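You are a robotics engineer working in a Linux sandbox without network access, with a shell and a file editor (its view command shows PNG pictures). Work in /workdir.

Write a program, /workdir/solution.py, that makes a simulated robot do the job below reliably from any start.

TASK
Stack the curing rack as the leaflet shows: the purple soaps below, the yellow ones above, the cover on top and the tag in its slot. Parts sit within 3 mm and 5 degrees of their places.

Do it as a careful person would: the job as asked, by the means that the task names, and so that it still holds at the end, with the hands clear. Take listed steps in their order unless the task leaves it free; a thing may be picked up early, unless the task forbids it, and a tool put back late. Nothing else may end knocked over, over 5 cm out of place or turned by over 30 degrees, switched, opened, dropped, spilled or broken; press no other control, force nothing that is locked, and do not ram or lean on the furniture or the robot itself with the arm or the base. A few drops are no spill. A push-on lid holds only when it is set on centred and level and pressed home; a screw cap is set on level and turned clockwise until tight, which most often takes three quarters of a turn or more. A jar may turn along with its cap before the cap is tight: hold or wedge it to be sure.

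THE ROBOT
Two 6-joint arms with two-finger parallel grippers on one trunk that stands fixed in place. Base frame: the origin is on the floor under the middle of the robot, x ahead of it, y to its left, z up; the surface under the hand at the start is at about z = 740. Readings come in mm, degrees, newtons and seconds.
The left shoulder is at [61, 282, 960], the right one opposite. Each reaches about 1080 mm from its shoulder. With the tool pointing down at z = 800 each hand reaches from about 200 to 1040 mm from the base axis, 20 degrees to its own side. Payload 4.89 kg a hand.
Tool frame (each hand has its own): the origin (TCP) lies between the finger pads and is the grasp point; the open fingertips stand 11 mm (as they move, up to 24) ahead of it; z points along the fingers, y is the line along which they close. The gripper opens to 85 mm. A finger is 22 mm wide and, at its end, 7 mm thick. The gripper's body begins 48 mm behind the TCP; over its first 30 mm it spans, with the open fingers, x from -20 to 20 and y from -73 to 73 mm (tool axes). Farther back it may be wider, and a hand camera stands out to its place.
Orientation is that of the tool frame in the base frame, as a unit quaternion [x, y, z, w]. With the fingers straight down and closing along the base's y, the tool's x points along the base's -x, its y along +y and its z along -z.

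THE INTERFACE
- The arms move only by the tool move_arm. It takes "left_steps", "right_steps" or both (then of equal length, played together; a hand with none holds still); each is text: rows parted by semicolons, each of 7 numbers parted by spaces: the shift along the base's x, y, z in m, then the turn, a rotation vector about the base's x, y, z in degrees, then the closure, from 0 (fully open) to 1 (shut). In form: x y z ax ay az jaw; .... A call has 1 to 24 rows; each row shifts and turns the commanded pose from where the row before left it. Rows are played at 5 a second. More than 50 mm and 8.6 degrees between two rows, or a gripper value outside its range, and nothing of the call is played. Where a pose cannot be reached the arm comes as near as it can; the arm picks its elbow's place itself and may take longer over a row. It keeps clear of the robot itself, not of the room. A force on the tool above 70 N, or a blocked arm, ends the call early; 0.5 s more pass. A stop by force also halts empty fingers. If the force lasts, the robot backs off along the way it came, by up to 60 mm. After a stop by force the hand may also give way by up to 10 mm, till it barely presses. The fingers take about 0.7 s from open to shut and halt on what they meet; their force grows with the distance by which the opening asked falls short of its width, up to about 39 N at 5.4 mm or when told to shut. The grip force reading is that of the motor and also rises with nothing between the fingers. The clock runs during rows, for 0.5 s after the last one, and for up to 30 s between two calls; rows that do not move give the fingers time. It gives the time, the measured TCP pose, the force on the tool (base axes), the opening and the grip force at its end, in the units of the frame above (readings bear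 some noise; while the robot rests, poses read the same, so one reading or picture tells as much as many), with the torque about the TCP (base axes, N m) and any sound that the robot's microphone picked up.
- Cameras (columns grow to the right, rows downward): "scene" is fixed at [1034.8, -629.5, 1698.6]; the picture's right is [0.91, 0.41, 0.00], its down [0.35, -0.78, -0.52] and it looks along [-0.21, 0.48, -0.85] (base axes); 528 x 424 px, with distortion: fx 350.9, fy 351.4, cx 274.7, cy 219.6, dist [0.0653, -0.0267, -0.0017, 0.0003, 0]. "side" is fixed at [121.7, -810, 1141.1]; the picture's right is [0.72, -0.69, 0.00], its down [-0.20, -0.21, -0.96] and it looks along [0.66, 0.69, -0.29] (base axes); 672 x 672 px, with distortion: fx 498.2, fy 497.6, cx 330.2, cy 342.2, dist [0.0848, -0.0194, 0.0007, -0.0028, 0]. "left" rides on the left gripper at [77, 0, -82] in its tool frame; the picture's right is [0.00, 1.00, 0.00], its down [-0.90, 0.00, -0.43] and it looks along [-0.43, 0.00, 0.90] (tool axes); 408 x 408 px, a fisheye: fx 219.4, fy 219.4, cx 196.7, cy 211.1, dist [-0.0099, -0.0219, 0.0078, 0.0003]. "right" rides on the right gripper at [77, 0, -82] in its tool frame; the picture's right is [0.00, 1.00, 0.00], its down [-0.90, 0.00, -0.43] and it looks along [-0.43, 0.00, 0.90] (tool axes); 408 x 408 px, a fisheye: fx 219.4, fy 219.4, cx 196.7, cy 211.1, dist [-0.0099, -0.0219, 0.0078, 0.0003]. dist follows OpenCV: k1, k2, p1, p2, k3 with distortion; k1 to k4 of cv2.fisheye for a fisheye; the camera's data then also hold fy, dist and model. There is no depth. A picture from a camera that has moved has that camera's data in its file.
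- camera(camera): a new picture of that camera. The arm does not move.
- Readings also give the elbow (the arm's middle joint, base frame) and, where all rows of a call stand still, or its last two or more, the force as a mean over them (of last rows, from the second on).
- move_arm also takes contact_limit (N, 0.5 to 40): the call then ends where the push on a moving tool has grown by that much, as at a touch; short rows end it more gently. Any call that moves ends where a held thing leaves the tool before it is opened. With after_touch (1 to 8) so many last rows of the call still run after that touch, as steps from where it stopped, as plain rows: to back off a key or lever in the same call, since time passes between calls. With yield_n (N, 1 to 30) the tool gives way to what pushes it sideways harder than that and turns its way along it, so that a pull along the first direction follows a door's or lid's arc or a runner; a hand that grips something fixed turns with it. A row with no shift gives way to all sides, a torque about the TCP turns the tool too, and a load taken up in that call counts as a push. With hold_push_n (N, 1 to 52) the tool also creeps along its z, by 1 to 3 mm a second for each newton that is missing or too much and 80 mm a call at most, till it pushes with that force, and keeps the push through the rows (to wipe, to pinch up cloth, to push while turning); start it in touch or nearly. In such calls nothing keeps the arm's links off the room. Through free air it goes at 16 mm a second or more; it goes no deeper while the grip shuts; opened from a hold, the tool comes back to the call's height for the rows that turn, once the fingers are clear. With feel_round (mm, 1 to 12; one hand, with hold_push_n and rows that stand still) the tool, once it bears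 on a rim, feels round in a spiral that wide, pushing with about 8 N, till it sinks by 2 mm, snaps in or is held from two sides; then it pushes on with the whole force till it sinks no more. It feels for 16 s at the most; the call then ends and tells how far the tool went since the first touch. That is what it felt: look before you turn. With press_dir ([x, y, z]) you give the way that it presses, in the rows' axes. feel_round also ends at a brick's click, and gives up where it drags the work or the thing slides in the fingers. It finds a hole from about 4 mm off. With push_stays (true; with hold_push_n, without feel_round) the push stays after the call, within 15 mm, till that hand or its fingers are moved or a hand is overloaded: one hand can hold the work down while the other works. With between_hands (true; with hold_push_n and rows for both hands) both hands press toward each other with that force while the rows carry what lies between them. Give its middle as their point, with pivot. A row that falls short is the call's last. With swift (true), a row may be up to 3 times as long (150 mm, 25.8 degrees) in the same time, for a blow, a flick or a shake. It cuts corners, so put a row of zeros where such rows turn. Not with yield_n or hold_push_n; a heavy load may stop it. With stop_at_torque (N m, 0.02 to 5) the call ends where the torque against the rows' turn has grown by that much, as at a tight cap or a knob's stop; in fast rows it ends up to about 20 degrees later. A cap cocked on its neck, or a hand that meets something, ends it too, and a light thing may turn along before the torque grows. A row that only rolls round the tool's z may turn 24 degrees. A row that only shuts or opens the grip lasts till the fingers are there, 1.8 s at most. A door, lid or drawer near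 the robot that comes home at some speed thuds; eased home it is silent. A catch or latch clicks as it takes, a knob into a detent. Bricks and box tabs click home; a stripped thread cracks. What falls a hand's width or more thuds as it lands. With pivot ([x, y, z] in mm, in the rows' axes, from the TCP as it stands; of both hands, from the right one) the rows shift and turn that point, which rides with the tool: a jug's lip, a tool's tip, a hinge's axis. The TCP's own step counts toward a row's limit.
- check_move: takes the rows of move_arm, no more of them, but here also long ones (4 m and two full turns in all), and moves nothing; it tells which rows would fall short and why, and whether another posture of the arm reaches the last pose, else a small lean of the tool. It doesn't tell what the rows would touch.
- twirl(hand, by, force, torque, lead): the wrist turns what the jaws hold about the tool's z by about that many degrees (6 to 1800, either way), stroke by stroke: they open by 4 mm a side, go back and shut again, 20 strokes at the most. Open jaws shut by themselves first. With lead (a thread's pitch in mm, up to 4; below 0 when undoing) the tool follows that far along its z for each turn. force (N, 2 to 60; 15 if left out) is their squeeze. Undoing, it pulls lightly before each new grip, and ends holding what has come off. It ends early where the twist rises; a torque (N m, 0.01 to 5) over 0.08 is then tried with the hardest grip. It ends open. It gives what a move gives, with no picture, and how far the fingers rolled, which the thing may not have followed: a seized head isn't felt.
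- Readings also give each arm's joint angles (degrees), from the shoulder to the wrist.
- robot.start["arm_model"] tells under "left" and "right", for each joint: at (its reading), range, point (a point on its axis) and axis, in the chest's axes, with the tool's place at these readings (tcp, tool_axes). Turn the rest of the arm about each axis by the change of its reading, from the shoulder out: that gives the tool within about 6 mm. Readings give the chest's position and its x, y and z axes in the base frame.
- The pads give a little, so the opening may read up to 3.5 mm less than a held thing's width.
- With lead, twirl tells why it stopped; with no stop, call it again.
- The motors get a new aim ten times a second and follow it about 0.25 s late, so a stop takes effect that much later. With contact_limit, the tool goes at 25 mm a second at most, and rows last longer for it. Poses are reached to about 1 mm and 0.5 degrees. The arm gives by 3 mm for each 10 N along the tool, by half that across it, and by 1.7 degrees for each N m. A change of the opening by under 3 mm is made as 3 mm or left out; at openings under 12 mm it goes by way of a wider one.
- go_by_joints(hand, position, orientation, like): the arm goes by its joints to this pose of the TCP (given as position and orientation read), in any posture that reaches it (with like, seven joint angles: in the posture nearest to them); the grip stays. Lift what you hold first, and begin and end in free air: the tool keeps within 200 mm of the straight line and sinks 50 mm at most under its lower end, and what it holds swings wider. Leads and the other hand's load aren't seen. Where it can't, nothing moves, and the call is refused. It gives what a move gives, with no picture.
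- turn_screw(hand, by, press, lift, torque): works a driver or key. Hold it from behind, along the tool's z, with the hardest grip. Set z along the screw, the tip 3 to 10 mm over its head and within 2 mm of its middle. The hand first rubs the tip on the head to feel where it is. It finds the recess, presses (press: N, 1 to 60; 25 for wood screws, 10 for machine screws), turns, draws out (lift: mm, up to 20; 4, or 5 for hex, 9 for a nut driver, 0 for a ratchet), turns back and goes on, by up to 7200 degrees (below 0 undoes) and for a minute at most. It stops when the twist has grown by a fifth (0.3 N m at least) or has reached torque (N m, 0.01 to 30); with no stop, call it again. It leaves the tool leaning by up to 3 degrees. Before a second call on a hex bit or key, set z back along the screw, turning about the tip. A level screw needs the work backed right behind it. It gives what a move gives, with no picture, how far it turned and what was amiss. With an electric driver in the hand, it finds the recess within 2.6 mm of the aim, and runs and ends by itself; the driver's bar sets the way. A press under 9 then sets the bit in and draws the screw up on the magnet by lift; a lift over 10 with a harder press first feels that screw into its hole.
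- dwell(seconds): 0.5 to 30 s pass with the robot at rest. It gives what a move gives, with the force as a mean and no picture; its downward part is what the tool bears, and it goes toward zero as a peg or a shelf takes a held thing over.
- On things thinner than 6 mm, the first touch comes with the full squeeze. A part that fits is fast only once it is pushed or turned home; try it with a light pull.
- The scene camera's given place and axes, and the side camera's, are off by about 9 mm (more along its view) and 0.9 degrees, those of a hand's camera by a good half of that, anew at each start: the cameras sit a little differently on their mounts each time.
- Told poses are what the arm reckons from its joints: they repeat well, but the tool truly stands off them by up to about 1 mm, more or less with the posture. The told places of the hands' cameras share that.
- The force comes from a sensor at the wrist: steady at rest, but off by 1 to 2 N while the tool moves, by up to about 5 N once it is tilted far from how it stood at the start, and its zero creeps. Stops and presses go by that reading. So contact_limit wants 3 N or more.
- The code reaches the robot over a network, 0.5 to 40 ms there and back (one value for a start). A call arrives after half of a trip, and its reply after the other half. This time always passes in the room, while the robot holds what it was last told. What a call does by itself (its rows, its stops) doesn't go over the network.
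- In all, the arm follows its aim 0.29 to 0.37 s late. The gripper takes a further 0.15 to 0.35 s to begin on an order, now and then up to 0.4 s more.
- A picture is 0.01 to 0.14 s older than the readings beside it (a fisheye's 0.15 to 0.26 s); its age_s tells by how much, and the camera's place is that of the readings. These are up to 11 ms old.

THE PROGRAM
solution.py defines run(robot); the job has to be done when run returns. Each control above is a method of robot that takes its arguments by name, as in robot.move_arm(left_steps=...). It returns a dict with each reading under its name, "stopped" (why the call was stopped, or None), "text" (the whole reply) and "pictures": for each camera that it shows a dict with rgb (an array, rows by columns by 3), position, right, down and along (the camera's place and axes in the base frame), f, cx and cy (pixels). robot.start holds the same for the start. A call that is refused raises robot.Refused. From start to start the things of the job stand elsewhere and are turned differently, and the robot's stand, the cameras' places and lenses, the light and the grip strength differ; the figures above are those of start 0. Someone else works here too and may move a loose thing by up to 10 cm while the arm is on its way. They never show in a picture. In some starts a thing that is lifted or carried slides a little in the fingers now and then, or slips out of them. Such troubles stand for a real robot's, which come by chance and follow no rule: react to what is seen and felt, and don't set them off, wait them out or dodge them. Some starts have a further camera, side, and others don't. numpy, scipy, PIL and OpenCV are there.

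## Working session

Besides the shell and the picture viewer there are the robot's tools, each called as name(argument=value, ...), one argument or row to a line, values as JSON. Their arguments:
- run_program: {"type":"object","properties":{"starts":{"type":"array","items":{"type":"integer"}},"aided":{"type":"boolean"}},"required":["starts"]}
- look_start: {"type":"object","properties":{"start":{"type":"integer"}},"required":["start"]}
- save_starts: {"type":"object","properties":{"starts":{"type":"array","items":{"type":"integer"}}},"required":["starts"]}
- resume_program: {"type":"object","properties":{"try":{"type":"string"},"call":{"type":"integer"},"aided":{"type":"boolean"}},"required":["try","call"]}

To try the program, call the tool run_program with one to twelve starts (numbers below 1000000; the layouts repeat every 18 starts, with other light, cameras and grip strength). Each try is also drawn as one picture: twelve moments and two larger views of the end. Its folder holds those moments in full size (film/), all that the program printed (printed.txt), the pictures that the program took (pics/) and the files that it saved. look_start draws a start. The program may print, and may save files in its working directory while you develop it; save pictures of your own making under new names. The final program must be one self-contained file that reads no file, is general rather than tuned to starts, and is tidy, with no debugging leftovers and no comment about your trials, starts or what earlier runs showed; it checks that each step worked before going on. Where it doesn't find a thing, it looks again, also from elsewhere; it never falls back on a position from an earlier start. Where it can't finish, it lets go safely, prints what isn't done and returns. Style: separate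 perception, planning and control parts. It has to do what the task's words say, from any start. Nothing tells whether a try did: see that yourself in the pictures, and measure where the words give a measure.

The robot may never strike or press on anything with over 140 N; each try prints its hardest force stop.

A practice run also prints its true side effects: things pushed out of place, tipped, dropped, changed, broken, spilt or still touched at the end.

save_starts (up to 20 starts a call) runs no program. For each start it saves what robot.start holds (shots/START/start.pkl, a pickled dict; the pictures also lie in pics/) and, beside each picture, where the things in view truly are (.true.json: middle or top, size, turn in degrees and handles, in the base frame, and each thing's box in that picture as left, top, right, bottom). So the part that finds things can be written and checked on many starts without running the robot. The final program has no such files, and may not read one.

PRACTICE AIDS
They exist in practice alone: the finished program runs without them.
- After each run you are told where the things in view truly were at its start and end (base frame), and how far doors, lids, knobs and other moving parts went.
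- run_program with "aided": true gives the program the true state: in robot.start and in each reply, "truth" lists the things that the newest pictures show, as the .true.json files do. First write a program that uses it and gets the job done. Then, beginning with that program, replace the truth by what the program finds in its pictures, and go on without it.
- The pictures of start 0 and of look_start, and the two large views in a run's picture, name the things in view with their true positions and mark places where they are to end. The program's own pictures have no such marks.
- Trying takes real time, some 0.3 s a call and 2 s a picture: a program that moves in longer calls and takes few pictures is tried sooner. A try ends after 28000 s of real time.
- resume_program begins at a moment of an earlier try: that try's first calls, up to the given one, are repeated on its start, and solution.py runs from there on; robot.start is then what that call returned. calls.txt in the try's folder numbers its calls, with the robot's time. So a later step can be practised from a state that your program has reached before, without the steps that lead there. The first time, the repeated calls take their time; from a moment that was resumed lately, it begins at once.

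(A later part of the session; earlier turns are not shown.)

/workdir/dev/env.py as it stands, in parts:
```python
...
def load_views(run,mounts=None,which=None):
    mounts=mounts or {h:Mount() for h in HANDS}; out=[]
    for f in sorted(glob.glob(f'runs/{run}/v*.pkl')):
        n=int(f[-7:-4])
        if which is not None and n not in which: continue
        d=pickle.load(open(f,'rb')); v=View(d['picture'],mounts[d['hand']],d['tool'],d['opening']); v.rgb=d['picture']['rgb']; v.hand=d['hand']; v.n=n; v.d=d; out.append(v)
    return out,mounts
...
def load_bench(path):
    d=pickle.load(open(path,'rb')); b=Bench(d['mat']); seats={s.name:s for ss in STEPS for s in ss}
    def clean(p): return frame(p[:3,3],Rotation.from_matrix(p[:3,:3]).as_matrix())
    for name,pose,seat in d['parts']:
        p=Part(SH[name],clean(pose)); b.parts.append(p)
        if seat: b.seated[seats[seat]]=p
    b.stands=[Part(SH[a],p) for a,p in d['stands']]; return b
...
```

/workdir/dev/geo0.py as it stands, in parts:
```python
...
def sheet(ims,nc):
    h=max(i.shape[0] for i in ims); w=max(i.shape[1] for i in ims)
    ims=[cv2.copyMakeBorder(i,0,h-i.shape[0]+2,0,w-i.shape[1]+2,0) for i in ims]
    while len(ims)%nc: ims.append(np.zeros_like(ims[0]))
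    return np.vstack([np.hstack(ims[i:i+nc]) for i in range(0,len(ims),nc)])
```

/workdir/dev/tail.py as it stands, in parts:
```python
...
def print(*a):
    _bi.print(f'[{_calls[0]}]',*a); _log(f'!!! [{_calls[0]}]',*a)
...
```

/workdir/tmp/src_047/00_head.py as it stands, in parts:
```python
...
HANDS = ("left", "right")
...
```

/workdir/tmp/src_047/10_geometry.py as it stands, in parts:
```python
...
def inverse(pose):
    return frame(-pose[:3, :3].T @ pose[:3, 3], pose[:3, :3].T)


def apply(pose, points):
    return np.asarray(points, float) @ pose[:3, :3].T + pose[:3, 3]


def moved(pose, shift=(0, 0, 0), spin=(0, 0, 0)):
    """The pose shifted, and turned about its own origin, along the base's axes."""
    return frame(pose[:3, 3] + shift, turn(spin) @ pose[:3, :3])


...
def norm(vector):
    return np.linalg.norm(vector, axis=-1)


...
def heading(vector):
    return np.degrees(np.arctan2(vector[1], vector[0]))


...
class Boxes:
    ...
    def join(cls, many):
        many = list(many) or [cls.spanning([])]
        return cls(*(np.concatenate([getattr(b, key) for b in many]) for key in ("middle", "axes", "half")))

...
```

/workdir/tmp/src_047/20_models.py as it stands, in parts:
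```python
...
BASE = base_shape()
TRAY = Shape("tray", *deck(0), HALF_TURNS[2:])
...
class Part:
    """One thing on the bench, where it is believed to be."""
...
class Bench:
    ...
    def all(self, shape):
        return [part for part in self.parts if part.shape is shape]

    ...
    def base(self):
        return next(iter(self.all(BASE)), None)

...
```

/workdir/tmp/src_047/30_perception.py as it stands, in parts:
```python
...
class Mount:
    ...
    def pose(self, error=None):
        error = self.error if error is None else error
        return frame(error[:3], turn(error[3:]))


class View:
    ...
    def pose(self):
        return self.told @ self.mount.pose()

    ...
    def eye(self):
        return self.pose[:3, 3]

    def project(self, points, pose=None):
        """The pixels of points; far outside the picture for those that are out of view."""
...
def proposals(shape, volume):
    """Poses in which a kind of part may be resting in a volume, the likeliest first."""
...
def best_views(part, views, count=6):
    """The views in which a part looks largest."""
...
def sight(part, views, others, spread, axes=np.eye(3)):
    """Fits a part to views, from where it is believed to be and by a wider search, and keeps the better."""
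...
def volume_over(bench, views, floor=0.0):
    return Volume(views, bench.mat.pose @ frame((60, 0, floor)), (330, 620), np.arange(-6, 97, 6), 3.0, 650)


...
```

```bash
cd /workdir; cat dev/brief.sh; dev/brief.sh 047_start222 | cut -c1-220 | head -30; echo; dev/brief.sh 047_start236 | cut -c1-220 | head -70
```

```text
#!/bin/bash
# brief log: moves, slides, failed lowers, troubles
for r in "$@"; do echo "== $r"; grep -E "^(DROP|move|!!!|stock|calib|end|   (tumbled|lost|new|shifted|stop|sound))|SLID|False|gone\?" runs/$r/log.txt | sed -E 's/ +/ /g; s/\[ /[/g; s/ cpu[0-9]+//' | cut -c1-150; done
== 047_start222
calibrated 0.05 10 [-0.53 0.33 1.3 -0.12 -0.07 0.05]
stock [43] v0-17 lacking {'base': 1, 'tray': 1, 'cover': 1, 'purple soap': 1, 'yellow soap': 4, 'post': 3, 'tag': 1} stands 4
calibrated 0.05 9 [-0.08 -0.35 0.11 -0.03 -0.03 0.04]
stock [93] v18-37 lacking {'base': 1, 'purple soap': 4, 'yellow soap': 4, 'post': 8} stands 1
calibrated 0.04 10 [-0.82 -0.9 1.08 0.1 0.02 -0.11]
stock [137] v38-55 lacking {'base': 1, 'tray': 1, 'cover': 1, 'yellow soap': 3, 'post': 4, 'tag': 1} stands 4
!!! [137] Trouble: no tag can be brought to its place.
stock [173] v56-69 lacking {'base': 1, 'purple soap': 2, 'yellow soap': 3, 'post': 8} stands 5
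 lost purple soap [833. 279. 768.]
 lost purple soap [847. 169. 767.]
 lost purple soap [737. 321. 768.]
 lost yellow soap [807. -188. 788.]
 lost post [740. 252. 803.]
 lost post [738. 140. 802.]
 lost post [739. 197. 804.]
 lost post [719. -209. 795.]
 new tray [1023. 358. 753.] [0. -0.01 1. ]
 new cover [943. -307. 755.] [-0. 0. 1.]
 new purple soap [836. 276. 771.] [0.03 1. 0.01]
 new yellow soap [807. -187. 784.] [-0.01 0.01 1. ]
 new tag [718. -19. 769.] [0. -0. 1.]
stock [203] v70-69 lacking {'base': 1, 'purple soap': 2, 'yellow soap': 2, 'post': 6} stands 5
 lost purple soap [836. 276. 771.]
 lost yellow soap [807. -187. 784.]
 new purple soap [832. 275. 767.] [0. 1. -0.09]
 new yellow soap [808. -188. 787.] [-0.01 0.02 1. ]
 new yellow soap [834. -368. 773.] [-0.02 1. 0.01]
 new post [739. 197. 803.] [-0.01 0.01 1. ]
 new post [740. 139. 795.] [-0. -0. 1.]

== 047_start236
calibrated 0.06 10 [0.87 -2. 0.91 0.04 -0.03 0.08]
stock [34] v0-15 lacking {'base': 1, 'tray': 1, 'cover': 1, 'yellow soap': 4, 'post': 4} stands 5
calibrated 0.86 10 [7.88 0.18 11. -0.35 0.13 -0.23]
stock [75] v16-35 lacking {} stands 9
move [75] t521 tag [496. 383. 769.] tag left 2.0 [-0. -0. -1.] [0. 0. -1.]
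move [98] t588 purple soap [435. 576. 778.] purple soap 4 left 26.0 [-0.17 -0.19 -0.97] [-0.18 -0.18 -0.97]
move [118] t633 purple soap [410. 654. 762.] purple soap 3 left 80.0 [-0.66 -0.24 -0.71] [-0.5 0.5 -0.71]
 v48 hand purple soap: e0.91 c0.95 n105 SLID [2.86 -0. 2.37] [0. 0.05 0. ]
move [141] t690 purple soap [309. 761. 762.] purple soap 2 left 80.0 [-0.47 0.33 -0.82] [-0.58 0.58 -0.57]
 v53 hand purple soap: e0.91 c0.89 n161 SLID [-3.06 0. 3.4 ] [-0. -1.3 0. ]
move [162] t764 purple soap [241. 602. 762.] None left 58.0 [0.02 -0.57 -0.82] [-0.15 -0.55 -0.82]
move [178] t806 purple soap [369. 653. 762.] purple soap 1 left 80.0 [-0.79 0.21 -0.57] [-0.41 0.41 -0.82]
move [201] t868 post [605. 280. 795.] lower post 4 left 20.0 [-0. -0. -1.] [0. 0. -1.]
move [221] t916 post [432. 454. 795.] lower post 3 left 20.0 [-0.22 -0.13 -0.97] [-0.22 -0.13 -0.97]
move [241] t973 post [567. 319. 795.] lower post 2 left 20.0 [0. 0. -1.] [0. 0. -1.]
 stop [251] stopped in row 16 (left hand): the held thing left the tool; the commanded pose is now the measured one
 sound [251] heard: thud
!!! [251] Trouble: the post slipped out of the fingers.
 gone? v79 tag [546. 434. 785.] n668 l0.43
 gone? v80 post [468. 523. 819.] n541 l0.31
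stock [275] v76-86 lacking {} stands 9
 shifted post [467. 520. 819.] [0.5 3. -0.3]
 shifted post [634. 352. 819.] [2.1 12.6 3.3]
 new post [632. 305. 759.] [-1. 0. -0.]
move [275] t1069 post [636. 365. 822.] lower post 4 left 20.0 [-0.06 -0.26 -0.96] [0. 0. -1.]
move [295] t1126 post [644. 242. 795.] lower post 2 left 20.0 [-0. 0. -1.] [0. 0. -1.]
move [315] t1173 post [683. 203. 797.] lower post 1 left 20.0 [0. -0. -1.] [0. 0. -1.]
move [338] t1228 tray [450. 796. 749.] tray left 25.5 [0. -0. -1.] [0. 0. -1.]
move [366] t1299 yellow soap [731. 279. 778.] yellow soap 4 left 26.0 [-0. -0. -1.] [0. 0. -1.]
move [388] t1350 yellow soap [689. 321. 778.] yellow soap 3 left 80.0 [-0.19 0.17 -0.97] [-0.18 0.18 -0.97]
move [409] t1397 yellow soap [701. 118. 761.] yellow soap 2 left 80.0 [-0.58 0.05 -0.81] [0.5 -0.5 -0.71]
move [431] t1456 yellow soap [839. 222. 762.] yellow soap 1 left 80.0 [0.49 0.51 -0.71] [0.5 -0.5 -0.71]
move [452] t1515 post [394. 493. 795.] upper post 2 left 20.0 [-0.25 -0.07 -0.97] [-0.23 -0.13 -0.97]
 lower [0. 0. 0.] False at [0.46 -0.32 -8.56] [-1.1 0.1 0.8] w 19.5
 lower [0. 0. 0.] False at [-0.49 0.03 -8.88] [-0.4 -0.5 0.5] w 19.5
 lower [0.5 0.9 0. ] False at [-0.33 0.64 -8.69] [-0.5 -0.1 0.7] w 19.5
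 lower [-0.9 -0.4 -0. ] False at [-0.85 -0.29 -8.79] [-0.1 0.3 0.9] w 19.5
 lower [1. -0.2 0. ] False at [0.48 -0.06 -9.09] [-1. 0.4 0.9] w 19.5
 lower [-0.7 0.8 -0. ] False at [-1.24 0.49 -8.69] [0.2 -0.2 0.8] w 19.5
 lower [0.1 -1. -0. ] False at [-0.43 -1.1 -8.59] [-0.6 0.6 0.5] w 19.5
 v136 hand post: e0.93 c0.84 n70 SLID [-0.25 -0. 2.04] [-0. -0.04 0. ]
 lower [0. 0. 0.] False at [-0.6 0.12 -9.03] [-0.6 0.4 0.4] w 19.5
 lower [1. 1.7 0. ] False at [1.61 1.21 -8.43] [-1.1 -0.4 0.7] w 19.5
 lower [-1.9 -0.5 -0. ] False at [-2.6 -0.33 -8.63] [0.4 -0.1 0.8] w 19.5
 lower [1.7 -1. 0. ] False at [2.04 -0.69 -9.24] [0.5 0.1 0.3] w 19.5
 sound [525] heard: thud, thud, thud
 lower [-0.5 1.9 0. ] False at [-0.5 1.97 -8.43] [-0.9 1.5 2.2] w 19.5
 lower [-1. -1.7 -0. ] False at [-1.53 -1.65 -8.43] [0.7 -0.4 0.3] w 19.5
 lower [1.9 0.5 0. ] False at [1.95 0.69 -8.63] [0.6 0.4 0.3] w 19.5
 lower [-1.7 1. -0. ] False at [-1.05 1.19 -8.83] [0.7 -0.2 0. ] w 19.5
 lower [0.5 -1.9 -0. ] False at [0.95 -2.51 -9.13] [0.4 -0.1 0.5] w 19.5
!!! [543] Trouble: the post does not go in.
 gone? v146 yellow soap [641. 424. 894.] n689 l-0.00
 gone? v145 yellow soap [607. 458. 894.] n660 l-0.00
 gone? v142 yellow soap [573. 492. 894.] n694 l-0.00
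 gone? v142 yellow soap [539. 527. 894.] n698 l-0.02
 tumbled yellow soap (array([431., 458., 787.]), array([-0.57, -0.8 , -0.17]))
 tumbled yellow soap None
stock [579] v138-151 lacking {'yellow soap': 3} stands 9
 lost yellow soap [607. 458. 894.]
 lost yellow soap [539. 527. 894.]
 lost yellow soap [641. 424. 894.]
 lost yellow soap [573. 492. 894.]
 lost post [632. 305. 759.]
 new post [388. 574. 759.] [-1. -0. -0.]
 new yellow soap [431. 458. 787.] [-0.57 -0.8 -0.17]
 tumbled yellow soap None
stock [605] v152-151 lacking {'yellow soap': 3} stands 9
move [605] t2074 yellow soap [431. 458. 788.] None left 58.0 [-0.06 0.17 -0.98] [-0.55 -0.15 -0.82]
```

View /workdir/runs/047_start236/film.png

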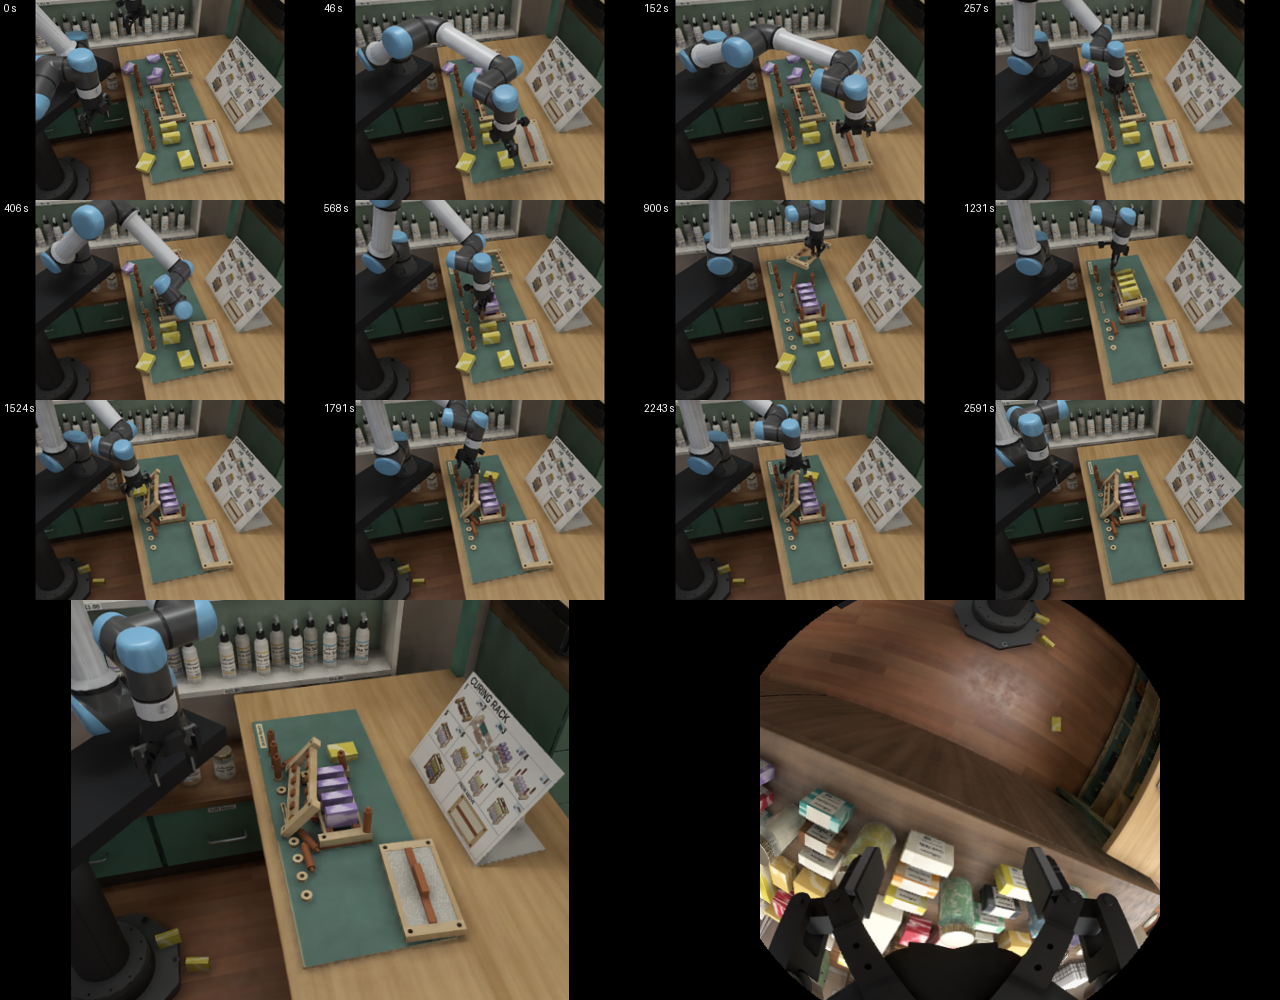

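```bash
cd /workdir && grep -nE "^(move|stock|!!!)|review|v(7[3-9]|8[0-9]|9[0-9]|10[0-9]) " runs/047_start236/log.txt | sed -E 's/ +/ /g' | awk -F: '$1>95 && $1<200' | cut -c1-260 | head -80; cat dev/show.py
```

```text
96:move [275] t1069 post [636. 365. 822.] lower post 4 left 20.0 [-0.06 -0.26 -0.96] [ 0. 0. -1.] cpu2
97: v87 post: e0.90 c0.98 n130 [-0.04 -0.47 0.02] [ 0.01 0.01 -0. ]
98: v88 post: e0.83 c0.99 n133 [0.05 0.28 0.01] [ 0.05 -0.02 0. ]
99: v89 hand post: e0.82 c0.85 n90 
100: v89 base: e0.77 c0.81 n628 [-0.28 -0.26 0.02] [ 0. 0. -0.03]
101: v90 hand post: e0.81 c0.87 n90 
102: v90 base: e0.86 c0.91 n478 [0.43 0.41 0.01] [-0. 0. -0.01]
104: v91 post: e0.92 c0.99 n132 [0.4 0.09 0.3 ] [-0.14 -0.08 -0. ]
105:move [295] t1126 post [644. 242. 795.] lower post 2 left 20.0 [-0. 0. -1.] [ 0. 0. -1.] cpu5
106: v92 post: e0.95 c0.97 n131 [ 0.44 -0.24 -0.02] [-0.01 0. 0. ]
107: v93 post: e0.95 c0.99 n135 [ 0.15 -0.11 -0.02] [-0.02 -0. 0. ]
108: v94 hand post: e0.91 c0.92 n89 
109: v94 base: e0.79 c0.70 n536 [ 0.09 -0.3 0.02] [0. 0. 0.05]
110: v95 hand post: e0.87 c0.89 n89 
111: v95 base: e0.77 c0.91 n301 [0.14 0.22 0.01] [-0. -0. -0.04]
113: v96 post: e0.90 c0.98 n134 [ 0.26 -0.39 -0.39] [-0.08 -0.07 -0. ]
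114:move [315] t1173 post [683. 203. 797.] lower post 1 left 20.0 [ 0. -0. -1.] [ 0. 0. -1.] cpu3
115: v97 post: e0.92 c0.97 n131 [-0.04 0.01 -0.04] [ 0.01 -0. 0. ]
116: v98 post: e0.96 c0.98 n134 [ 0.08 -0.11 -0.07] [ 0. -0.01 0. ]
117: v99 hand post: e0.87 c0.90 n90 
118: v99 base: e0.69 c0.70 n450 [ 0.52 -0.91 -0.01] [-0. -0. 0.04]
119: v100 hand post: e0.83 c0.92 n90 
120: v100 base: e0.69 c0.72 n319 [-0.58 0.54 -0.01] [-0. -0. -0.]
122: v101 post: e0.86 c0.98 n132 [ 0.51 -0.53 -0.58] [-0.19 -0.2 -0. ]
123: v102 base: e0.87 c0.86 n456 [-0.46 0.6 -0.05] [-0. -0. 0.03]
124: v102 base: e0.86 c0.87 n450 [ 0.01 0.03 -0.04] [-0. -0. 0.]
125:review v102 [] tg e0.88 c0.71 n113 1.1/0.5 | p4 e0.94 c0.91 n162 0.7/0.7 | p3 e0.89 c0.89 n170 1.1/0.5 | p2 e0.96 c0.92 n203 1.1/0.7 | p1 e0.86 c0.96 n208 1.1/0.3 | l3 e0.42 c0.83 n144 1.9/1.6 | l4 e0.95 c0.97 n132 1.8/0.2 | l2 e0.83 c0.96 n132 1.0/0.1 | l
126:move [338] t1228 tray [450. 796. 749.] tray left 25.5 [ 0. -0. -1.] [ 0. 0. -1.] cpu1
127: v103 base: e0.75 c0.62 n427 [ 0.43 -0.36 0.02] [ 0. -0. -0.06]
128: v104 tray: e0.77 c0.97 n776 [ 0.96 -0.29 0.17] [-0.02 0.02 -0.07]
129: v105 tray: e0.75 c0.97 n686 [-0.03 0.09 0.2 ] [-0.01 0.02 -0. ]
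131: v106 tray: e0.77 c0.95 n526 [-0.15 -0. -0.49] [-0.04 0.07 -0.1 ]
132: v106 tray: e0.77 c0.95 n526 [-0.16 -0. -0.49] [-0.04 0.08 -0.1 ]
133: v106 hand tray: e0.78 c0.96 n527 
134: v106 base: e0.80 c0.88 n173 [-0.11 -0.16 0.01] [-0. -0. -0.06]
135: v107 hand tray: e0.80 c0.95 n527 
136: v107 base: e0.81 c0.92 n163 [-0.03 0.1 0.01] [ 0. -0. -0.01]
138: v108 tray: e0.85 c0.97 n724 [ 0.4 -0.41 0.18] [ 0.06 -0.25 0.05]
139:move [366] t1299 yellow soap [731. 279. 778.] yellow soap 4 left 26.0 [-0. -0. -1.] [ 0. 0. -1.] cpu3
140: v109 yellow soap: e0.94 c0.88 n124 [ 0.27 -0.21 0.05] [ 0.01 -0.01 -0.17]
148:move [388] t1350 yellow soap [689. 321. 778.] yellow soap 3 left 80.0 [-0.19 0.17 -0.97] [-0.18 0.18 -0.97] cpu2
157:move [409] t1397 yellow soap [701. 118. 761.] yellow soap 2 left 80.0 [-0.58 0.05 -0.81] [ 0.5 -0.5 -0.71] cpu1
166:move [431] t1456 yellow soap [839. 222. 762.] yellow soap 1 left 80.0 [ 0.49 0.51 -0.71] [ 0.5 -0.5 -0.71] cpu1
175:move [452] t1515 post [394. 493. 795.] upper post 2 left 20.0 [-0.25 -0.07 -0.97] [-0.23 -0.13 -0.97] cpu4
# show.py scale radius run:n:name ...   (red = prior, green = fitted)
exec(open('dev/env.py').read())
sc=float(sys.argv[1]); r=int(sys.argv[2]); ims=[]
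for a in sys.argv[3:]:
    run,n,name=a.split(':'); v,p0,p1,oth,d=load_sight(run,int(n),name)
    g_=min(2.5,130/np.median(v.rgb.max(2)))
    im=cv2.resize(np.clip(v.rgb[...,::-1]*g_,0,255).astype(np.uint8),None,fx=sc,fy=sc,interpolation=cv2.INTER_CUBIC)
    for p,col in ((p0,(0,0,255)),(p1,(0,255,0))):
        loc=visible_edges(p,v,oth)[0]
        for u in v.project(apply(p.pose,loc)): cv2.circle(im,tuple(np.rint((u+.5)*sc-.5).astype(int)),int(sc>=3),col,-1)
    if r:
        c=(v.project(p1.position[None])[0]*sc).astype(int); R=int(r*sc); im=cv2.copyMakeBorder(im,R,R,R,R,0)[c[1]:c[1]+2*R,c[0]:c[0]+2*R].copy()
    cv2.putText(im,a[4:],(4,14),0,.45,(0,255,255),1); ims.append(im)
cv2.imwrite('tmp/a.png',g.sheet(ims,min(len(ims),max(1,1400//ims[0].shape[1]))))
```

```bash
cd /workdir && sed -n 78,95p runs/047_start236/log.txt | sed -E 's/ +/ /g' | cut -c1-420; grep -n "review" dev/tail.py; cat > dev/crop.py <<'EOF'
# crop.py run scale radius x,y,z n n n ... : crops of logged views round a point
exec(open('dev/env.py').read())
run,sc,r=sys.argv[1],float(sys.argv[2]),int(sys.argv[3]); pt=np.array(eval(sys.argv[4]),float); ns=[int(a) for a in sys.argv[5:]]
V,M=load_views(run,which=ns); ims=[]
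for v in V:
    v.mount.error=v.d['mount']; g_=min(2.5,130/np.median(v.rgb.max(2)))
    im=cv2.resize(np.clip(v.rgb[...,::-1]*g_,0,255).astype(np.uint8),None,fx=sc,fy=sc,interpolation=cv2.INTER_CUBIC)
    c=np.clip((v.project(pt[None])[0]*sc).astype(int),0,im.shape[0]); R=int(r*sc); cv2.circle(im,tuple(c),2,(0,255,0),-1)
    im=cv2.copyMakeBorder(im,R,R,R,R,0)[c[1]:c[1]+2*R,c[0]:c[0]+2*R].copy(); cv2.putText(im,f'v{v.n}',(4,14),0,.5,(0,255,255),1); ims.append(im)
cv2.imwrite('tmp/a.png',g.sheet(ims,min(len(ims),max(1,1400//ims[0].shape[1]))))
EOF
python3 dev/crop.py 047_start236 2.8 60 467,520,818 74 79 80 81 102 103 104 108; ls runs/047_start236/v10[0-4]* runs/047_start236/v07[0-9]*
```

```text
 v72 base: e0.85 c0.86 n345 [-0.09 0.25 -0.04] [ 0. -0. -0.09]
 lower [0. 0. 0.] True at [-0.17 0.43 -0.81] [0.7 0.3 0.7] w 19.5
 v73 post: e0.78 c0.98 n94 [-0.26 0.39 -0.17] [-0.15 -0.27 -0. ]
move [241] t973 post [567. 319. 795.] lower post 2 left 20.0 [ 0. 0. -1.] [ 0. 0. -1.] cpu5
 v74 post: e0.85 c0.97 n131 [ 0.37 0.56 -0.03] [-0. -0.01 -0. ]
 v75 post: e0.88 c0.98 n134 [ 0.11 -0.05 -0.04] [-0.01 -0.01 -0. ]
 stop [251] stopped in row 16 (left hand): the held thing left the tool; the commanded pose is now the measured one
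 sound [251] heard: thud
!!! [251] Trouble: the post slipped out of the fingers.
 hand left [613.4 354.6 959.4] [-0.01 -0.01 -1. ] [-0.1 1. -0.01] 0.0 post
 hand right [ 556.7 -458.8 1029.7] [ 0. 0. -1.] [0.34 0.94 0. ] 85.3 None
 gone? v79 tag [546. 434. 785.] n668 l0.43
 gone? v80 post [468. 523. 819.] n541 l0.31
review v76 ['lower post 4'] tg e0.56 c0.42 n501 0.8/0.3 | p4 e0.89 c0.84 n780 0.7/0.8 | p3 e0.84 c0.90 n939 0.8/0.6 | p2 e0.81 c0.89 n917 1.1/0.7 | p1 e0.86 c0.86 n1042 0.6/0.2 | l4 e0.38 c0.74 n801 6.4/3.8 | l3 e0.22 c0.55 n308 4.7/1.2
stock [275] v76-86 lacking {} stands 9
 shifted post [467. 520. 819.] [ 0.5 3. -0.3]
 shifted post [634. 352. 819.] [ 2.1 12.6 3.3]
 new post [632. 305. 759.] [-1. 0. -0.]
54:_rs=review_seats
55:def review_seats(bench,views,seats):
60:    _log(f'review v{views[0].n}',[s.name for s in r],' | '.join(line)); return r
runs/047_start236/v070.pkl
runs/047_start236/v071.pkl
runs/047_start236/v072.pkl
runs/047_start236/v073.pkl
runs/047_start236/v074.pkl
runs/047_start236/v075.pkl
runs/047_start236/v076.pkl
runs/047_start236/v077.pkl
runs/047_start236/v078.pkl
runs/047_start236/v079.pkl
runs/047_start236/v100.pkl
runs/047_start236/v101.pkl
runs/047_start236/v102.pkl
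runs/047_start236/v103.pkl
runs/047_start236/v104.pkl
```

View /workdir/tmp/a.png

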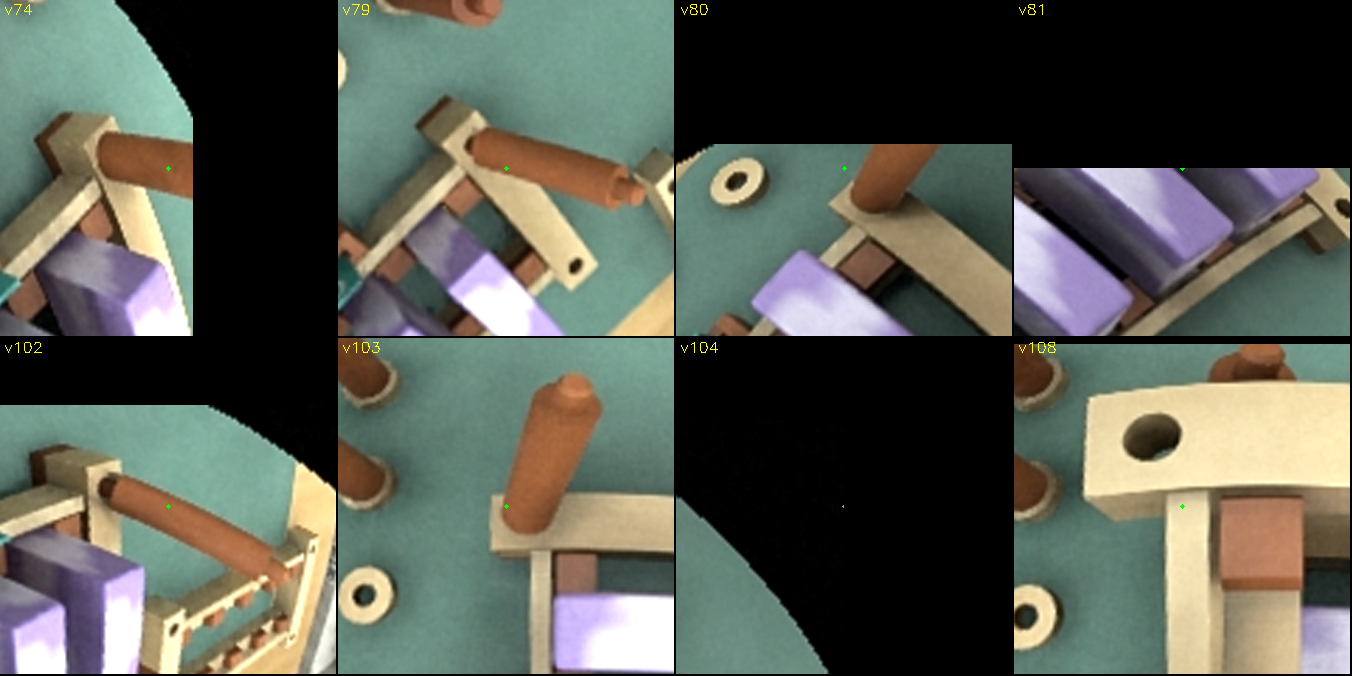

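```bash
cd /workdir
cat > dev/t65.py <<'EOF'
exec(open('dev/env.py').read())
for run,ns,true in (('047_start222',range(0,12),(857,-16)),('047_start236',range(0,10),(588.7,474.7))):
    b=load_bench(sorted(glob.glob(f'runs/{run}/b*_before.pkl'))[0]); b.parts=[]
    V,M=load_views(run,which=list(range(0,18)))
    print(run,[(v.n,v.hand[0]) for v in V]); print('mat',b.mat.pose[:3,3],heading(b.mat.pose[:3,0]))
    print([ (v.n,v.eye.round()) for v in V][-7:])
    S=[v for v in V if v.n in ns]
    for p in proposals(BASE,volume_over(b,S))[:8]: print('  ',p[:3,3],round(heading(p[:3,0])))
EOF
python3 dev/t65.py; python3 dev/crop.py 047_start222 0.8 204 857,-16,766 0 1 2 3 4 5 6 7 8 9 10 11 12 13 14 15
```

```text
047_start222 [(0, 'l'), (1, 'l'), (2, 'l'), (3, 'l'), (4, 'l'), (5, 'l'), (6, 'r'), (7, 'r'), (8, 'r'), (9, 'r'), (10, 'r'), (11, 'r'), (12, 'r'), (13, 'r'), (14, 'r'), (15, 'r'), (16, 'r'), (17, 'r')]
mat [864.12  -8.36 749.  ] -1.9589905540120136
[(11, array([ 616., -413., 1037.])), (12, array([ 583., -510.,  978.])), (13, array([ 554., -461.,  978.])), (14, array([ 557., -517.,  977.])), (15, array([ 507., -543.,  978.])), (16, array([ 563., -542.,  978.])), (17, array([ 589., -591.,  978.]))]
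   [860.85 -16.25 749.  ] -2
   [ 652.33 -408.35  749.  ] 54
   [ 576.68 -513.83  749.  ] -130
   [ 642.   -447.02  749.  ] 50
   [ 648.84 -510.29  749.  ] 54
   [ 648.41 -435.23  749.  ] 50
   [ 643.54 -402.05  749.  ] 50
   [ 643.13 -414.04  749.  ] 50
047_start236 [(0, 'l'), (1, 'l'), (2, 'l'), (3, 'l'), (4, 'l'), (5, 'l'), (6, 'l'), (7, 'l'), (8, 'l'), (9, 'l'), (10, 'l'), (11, 'l'), (12, 'l'), (13, 'l'), (14, 'l'), (15, 'l'), (16, 'l'), (17, 'l')]
mat [583.14 472.93 749.  ] 44.635367033493125
[(11, array([686., 139., 979.])), (12, array([687.,  82., 979.])), (13, array([637.,  54., 978.])), (14, array([695.,  54., 978.])), (15, array([723.,   4., 979.])), (16, array([ 232.,  771., 1039.])), (17, array([ 339.,  878., 1039.]))]
   [702.91  69.81 749.  ] 101
   [616.46 153.1  749.  ] 93
   [631.29 150.88 749.  ] 81
   [613.73  57.65 749.  ] -83
   [610.16 163.74 749.  ] 101
   [597.52 176.55 749.  ] 101
   [571.98 163.99 749.  ] 121
   [711.34  61.27 749.  ] 101
```

View /workdir/tmp/a.png

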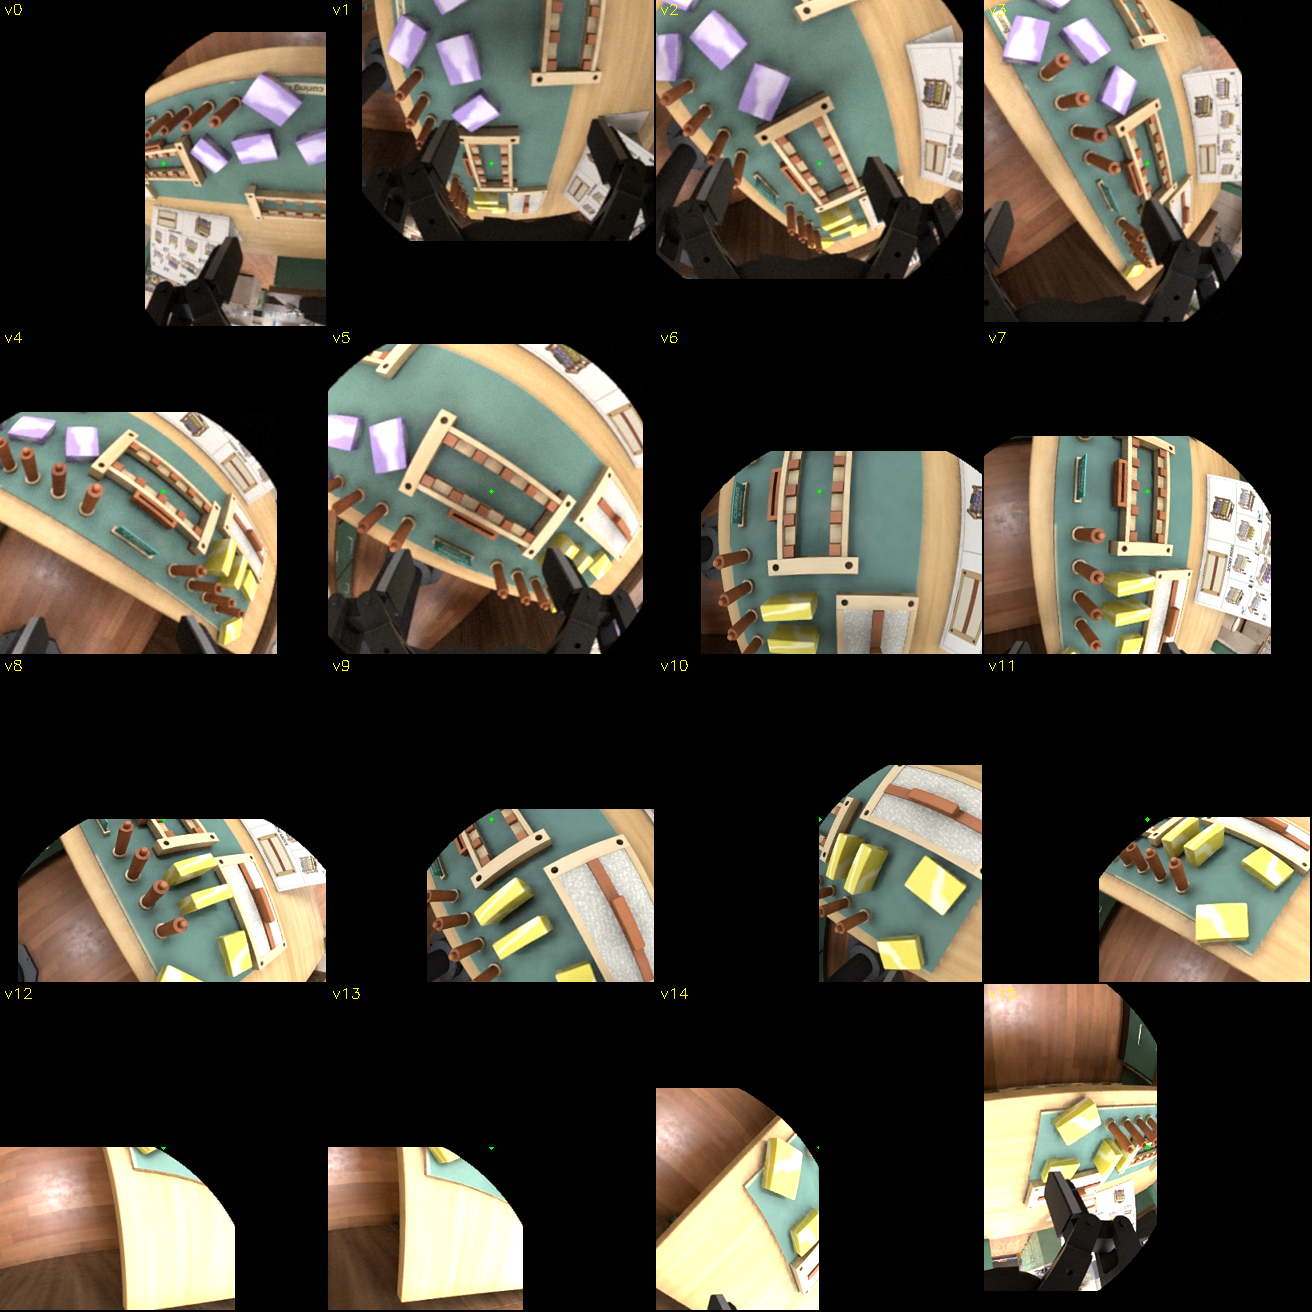

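```bash
cd /workdir && cat > dev/t66.py <<'EOF'
exec(open('dev/env.py').read())
import re
dice=np.random.default_rng(int(sys.argv[1])); extra=float(sys.argv[2])
def rough(part,views):
    return [sight(part,[v],[],(6,6,8,0.7,0.7,2)) for v in best_views(part,views,3)]
for run in sys.argv[3:]:
    fs=sorted(glob.glob(f'runs/{run}/b*_after.pkl')); b=load_bench(fs[-1]); 
    true={'047_start222':np.array([857,-16,749.])}.get(run)
    if true is None: true=b.base.position
    tray=[p.position for f in fs[:2] for p in load_bench(f).all(TRAY)][:1]
    b.parts=[]; V,M=load_views(run,which=list(range(0,12)))
    V=[v for v in V if v.eye[2]>1010]
    for h in HANDS: M[h].error=np.r_[dice.normal(size=3)*(0.6,0.6,1)*extra,dice.normal(size=3)*0.05*extra]
    b.mat.pose=moved(b.mat.pose,(*dice.normal(size=2)*10,0),dice.normal()*Z)
    t=time.time(); P=proposals(BASE,volume_over(b,V)); out=[]
    for k,p in enumerate(P[:30]):
        own=apply(inverse(b.mat.pose),p[:3,3])
        kind='BASE' if norm(p[:3,3]-true)<25 else 'tray' if tray and norm(p[:3,3]-tray[0])<25 else 'x'
        if kind=='x' and k>2: continue
        S=rough(Part(BASE,p),V)
        flip='' if kind!='BASE' or p[:3,0]@b.mat.pose[:3,0]>0 else 'flip'
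        out.append(f"{k}:{kind}{flip}{'' if kind!='x' else round(own[0])}({norm(p[:3,3]-true) if kind=='BASE' else 0:.0f}) e{np.mean([s.edges for s in S] or [0]):.2f} c{np.mean([s.colour for s in S] or [0]):.2f}")
    print(run,len(V),len(P),' | '.join(out[:7]),flush=True)
EOF
python3 dev/t66.py 0 0 047_start222 047_start236 047_start218 047_start231 047_start223 047_start224 047_start225 047_start226 047_start227 > tmp/o1.txt &
python3 dev/t66.py 1 8 047_start222 047_start218 047_start231 047_start223 047_start224 047_start225 047_start226 047_start227 037_start219 037_start220 > tmp/o2.txt; wait; cat tmp/o1.txt; echo; cat tmp/o2.txt
```

```text
047_start222 12 30 0:x-198(0) e0.10 c0.27 | 1:x-246(0) e0.03 c0.20 | 2:x-252(0) e0.03 c0.24 | 4:BASE(2) e0.75 c0.90
047_start236 10 30 0:x-198(0) e0.04 c0.11 | 1:x-201(0) e0.07 c0.14 | 2:x-198(0) e0.09 c0.13 | 7:tray(0) e0.73 c0.51
047_start218 12 30 0:BASE(3) e0.79 c0.90 | 1:tray(0) e0.71 c0.52 | 2:x183(0) e0.13 c0.36 | 10:BASE(9) e0.72 c0.89 | 12:BASE(12) e0.76 c0.88 | 24:BASE(9) e0.73 c0.88
047_start231 12 30 0:BASE(9) e0.79 c0.89 | 1:x-15(0) e0.41 c0.56 | 2:x-201(0) e0.12 c0.22 | 5:BASE(16) e0.77 c0.90 | 29:BASE(19) e0.21 c0.44
047_start223 12 30 0:BASE(7) e0.77 c0.86 | 1:BASE(17) e0.74 c0.85 | 2:x-12(0) e0.32 c0.50 | 3:BASE(15) e0.21 c0.57 | 8:tray(0) e0.52 c0.43 | 11:BASE(7) e0.69 c0.84 | 23:BASE(6) e0.21 c0.33
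047_start224 12 30 0:BASE(7) e0.74 c0.85 | 1:BASE(13) e0.72 c0.84 | 2:x-198(0) e0.11 c0.24 | 20:tray(0) e0.33 c0.43 | 24:BASE(17) e0.60 c0.59
047_start225 12 30 0:BASE(4) e0.81 c0.90 | 1:x-9(0) e0.39 c0.53 | 2:tray(0) e0.75 c0.60 | 4:BASE(9) e0.80 c0.89 | 21:BASE(11) e0.24 c0.39 | 24:BASE(13) e0.77 c0.89
047_start226 12 30 0:BASE(6) e0.61 c0.86 | 1:BASE(5) e0.46 c0.74 | 2:BASE(13) e0.42 c0.70 | 8:BASE(9) e0.36 c0.61
047_start227 12 30 0:BASE(8) e0.65 c0.83 | 1:BASE(6) e0.73 c0.84 | 2:x-15(0) e0.19 c0.43 | 10:BASE(16) e0.56 c0.57

047_start222 12 30 0:x-201(0) e0.05 c0.22 | 1:x-270(0) e0.03 c0.16 | 2:x-255(0) e0.04 c0.18 | 23:BASE(10) e0.74 c0.88
047_start218 12 30 0:BASE(5) e0.78 c0.89 | 1:tray(0) e0.72 c0.53 | 2:x-201(0) e0.08 c0.11
047_start231 12 30 0:BASE(13) e0.78 c0.89 | 1:x-192(0) e0.13 c0.20 | 2:x150(0) e0.10 c0.29
047_start223 12 30 0:BASE(9) e0.79 c0.87 | 1:x0(0) e0.38 c0.49 | 2:BASE(4) e0.68 c0.85 | 4:tray(0) e0.67 c0.50 | 16:BASE(8) e0.66 c0.79 | 20:BASE(21) e0.71 c0.84 | 25:BASE(16) e0.21 c0.40
047_start224 12 30 0:BASE(9) e0.74 c0.86 | 1:x-201(0) e0.09 c0.32 | 2:x-258(0) e0.08 c0.22
047_start225 12 30 0:x-198(0) e0.14 c0.24 | 1:x-201(0) e0.08 c0.21 | 2:x-198(0) e0.12 c0.20
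047_start226 12 30 0:BASE(10) e0.62 c0.86 | 1:BASE(21) e0.49 c0.51 | 2:x-198(0) e0.11 c0.23 | 20:BASE(1) e0.37 c0.53
047_start227 12 30 0:x141(0) e0.11 c0.32 | 1:x132(0) e0.10 c0.18 | 2:x141(0) e0.10 c0.31 | 23:BASE(10) e0.43 c0.56
037_start219 12 30 0:x-198(0) e0.11 c0.17 | 1:x-207(0) e0.06 c0.25 | 2:x-201(0) e0.11 c0.14
037_start220 12 30 0:BASE(12) e0.60 c0.38 | 1:x-183(0) e0.06 c0.31 | 2:x-201(0) e0.13 c0.27 | 6:BASE(14) e0.68 c0.54 | 11:BASE(5) e0.78 c0.87
```

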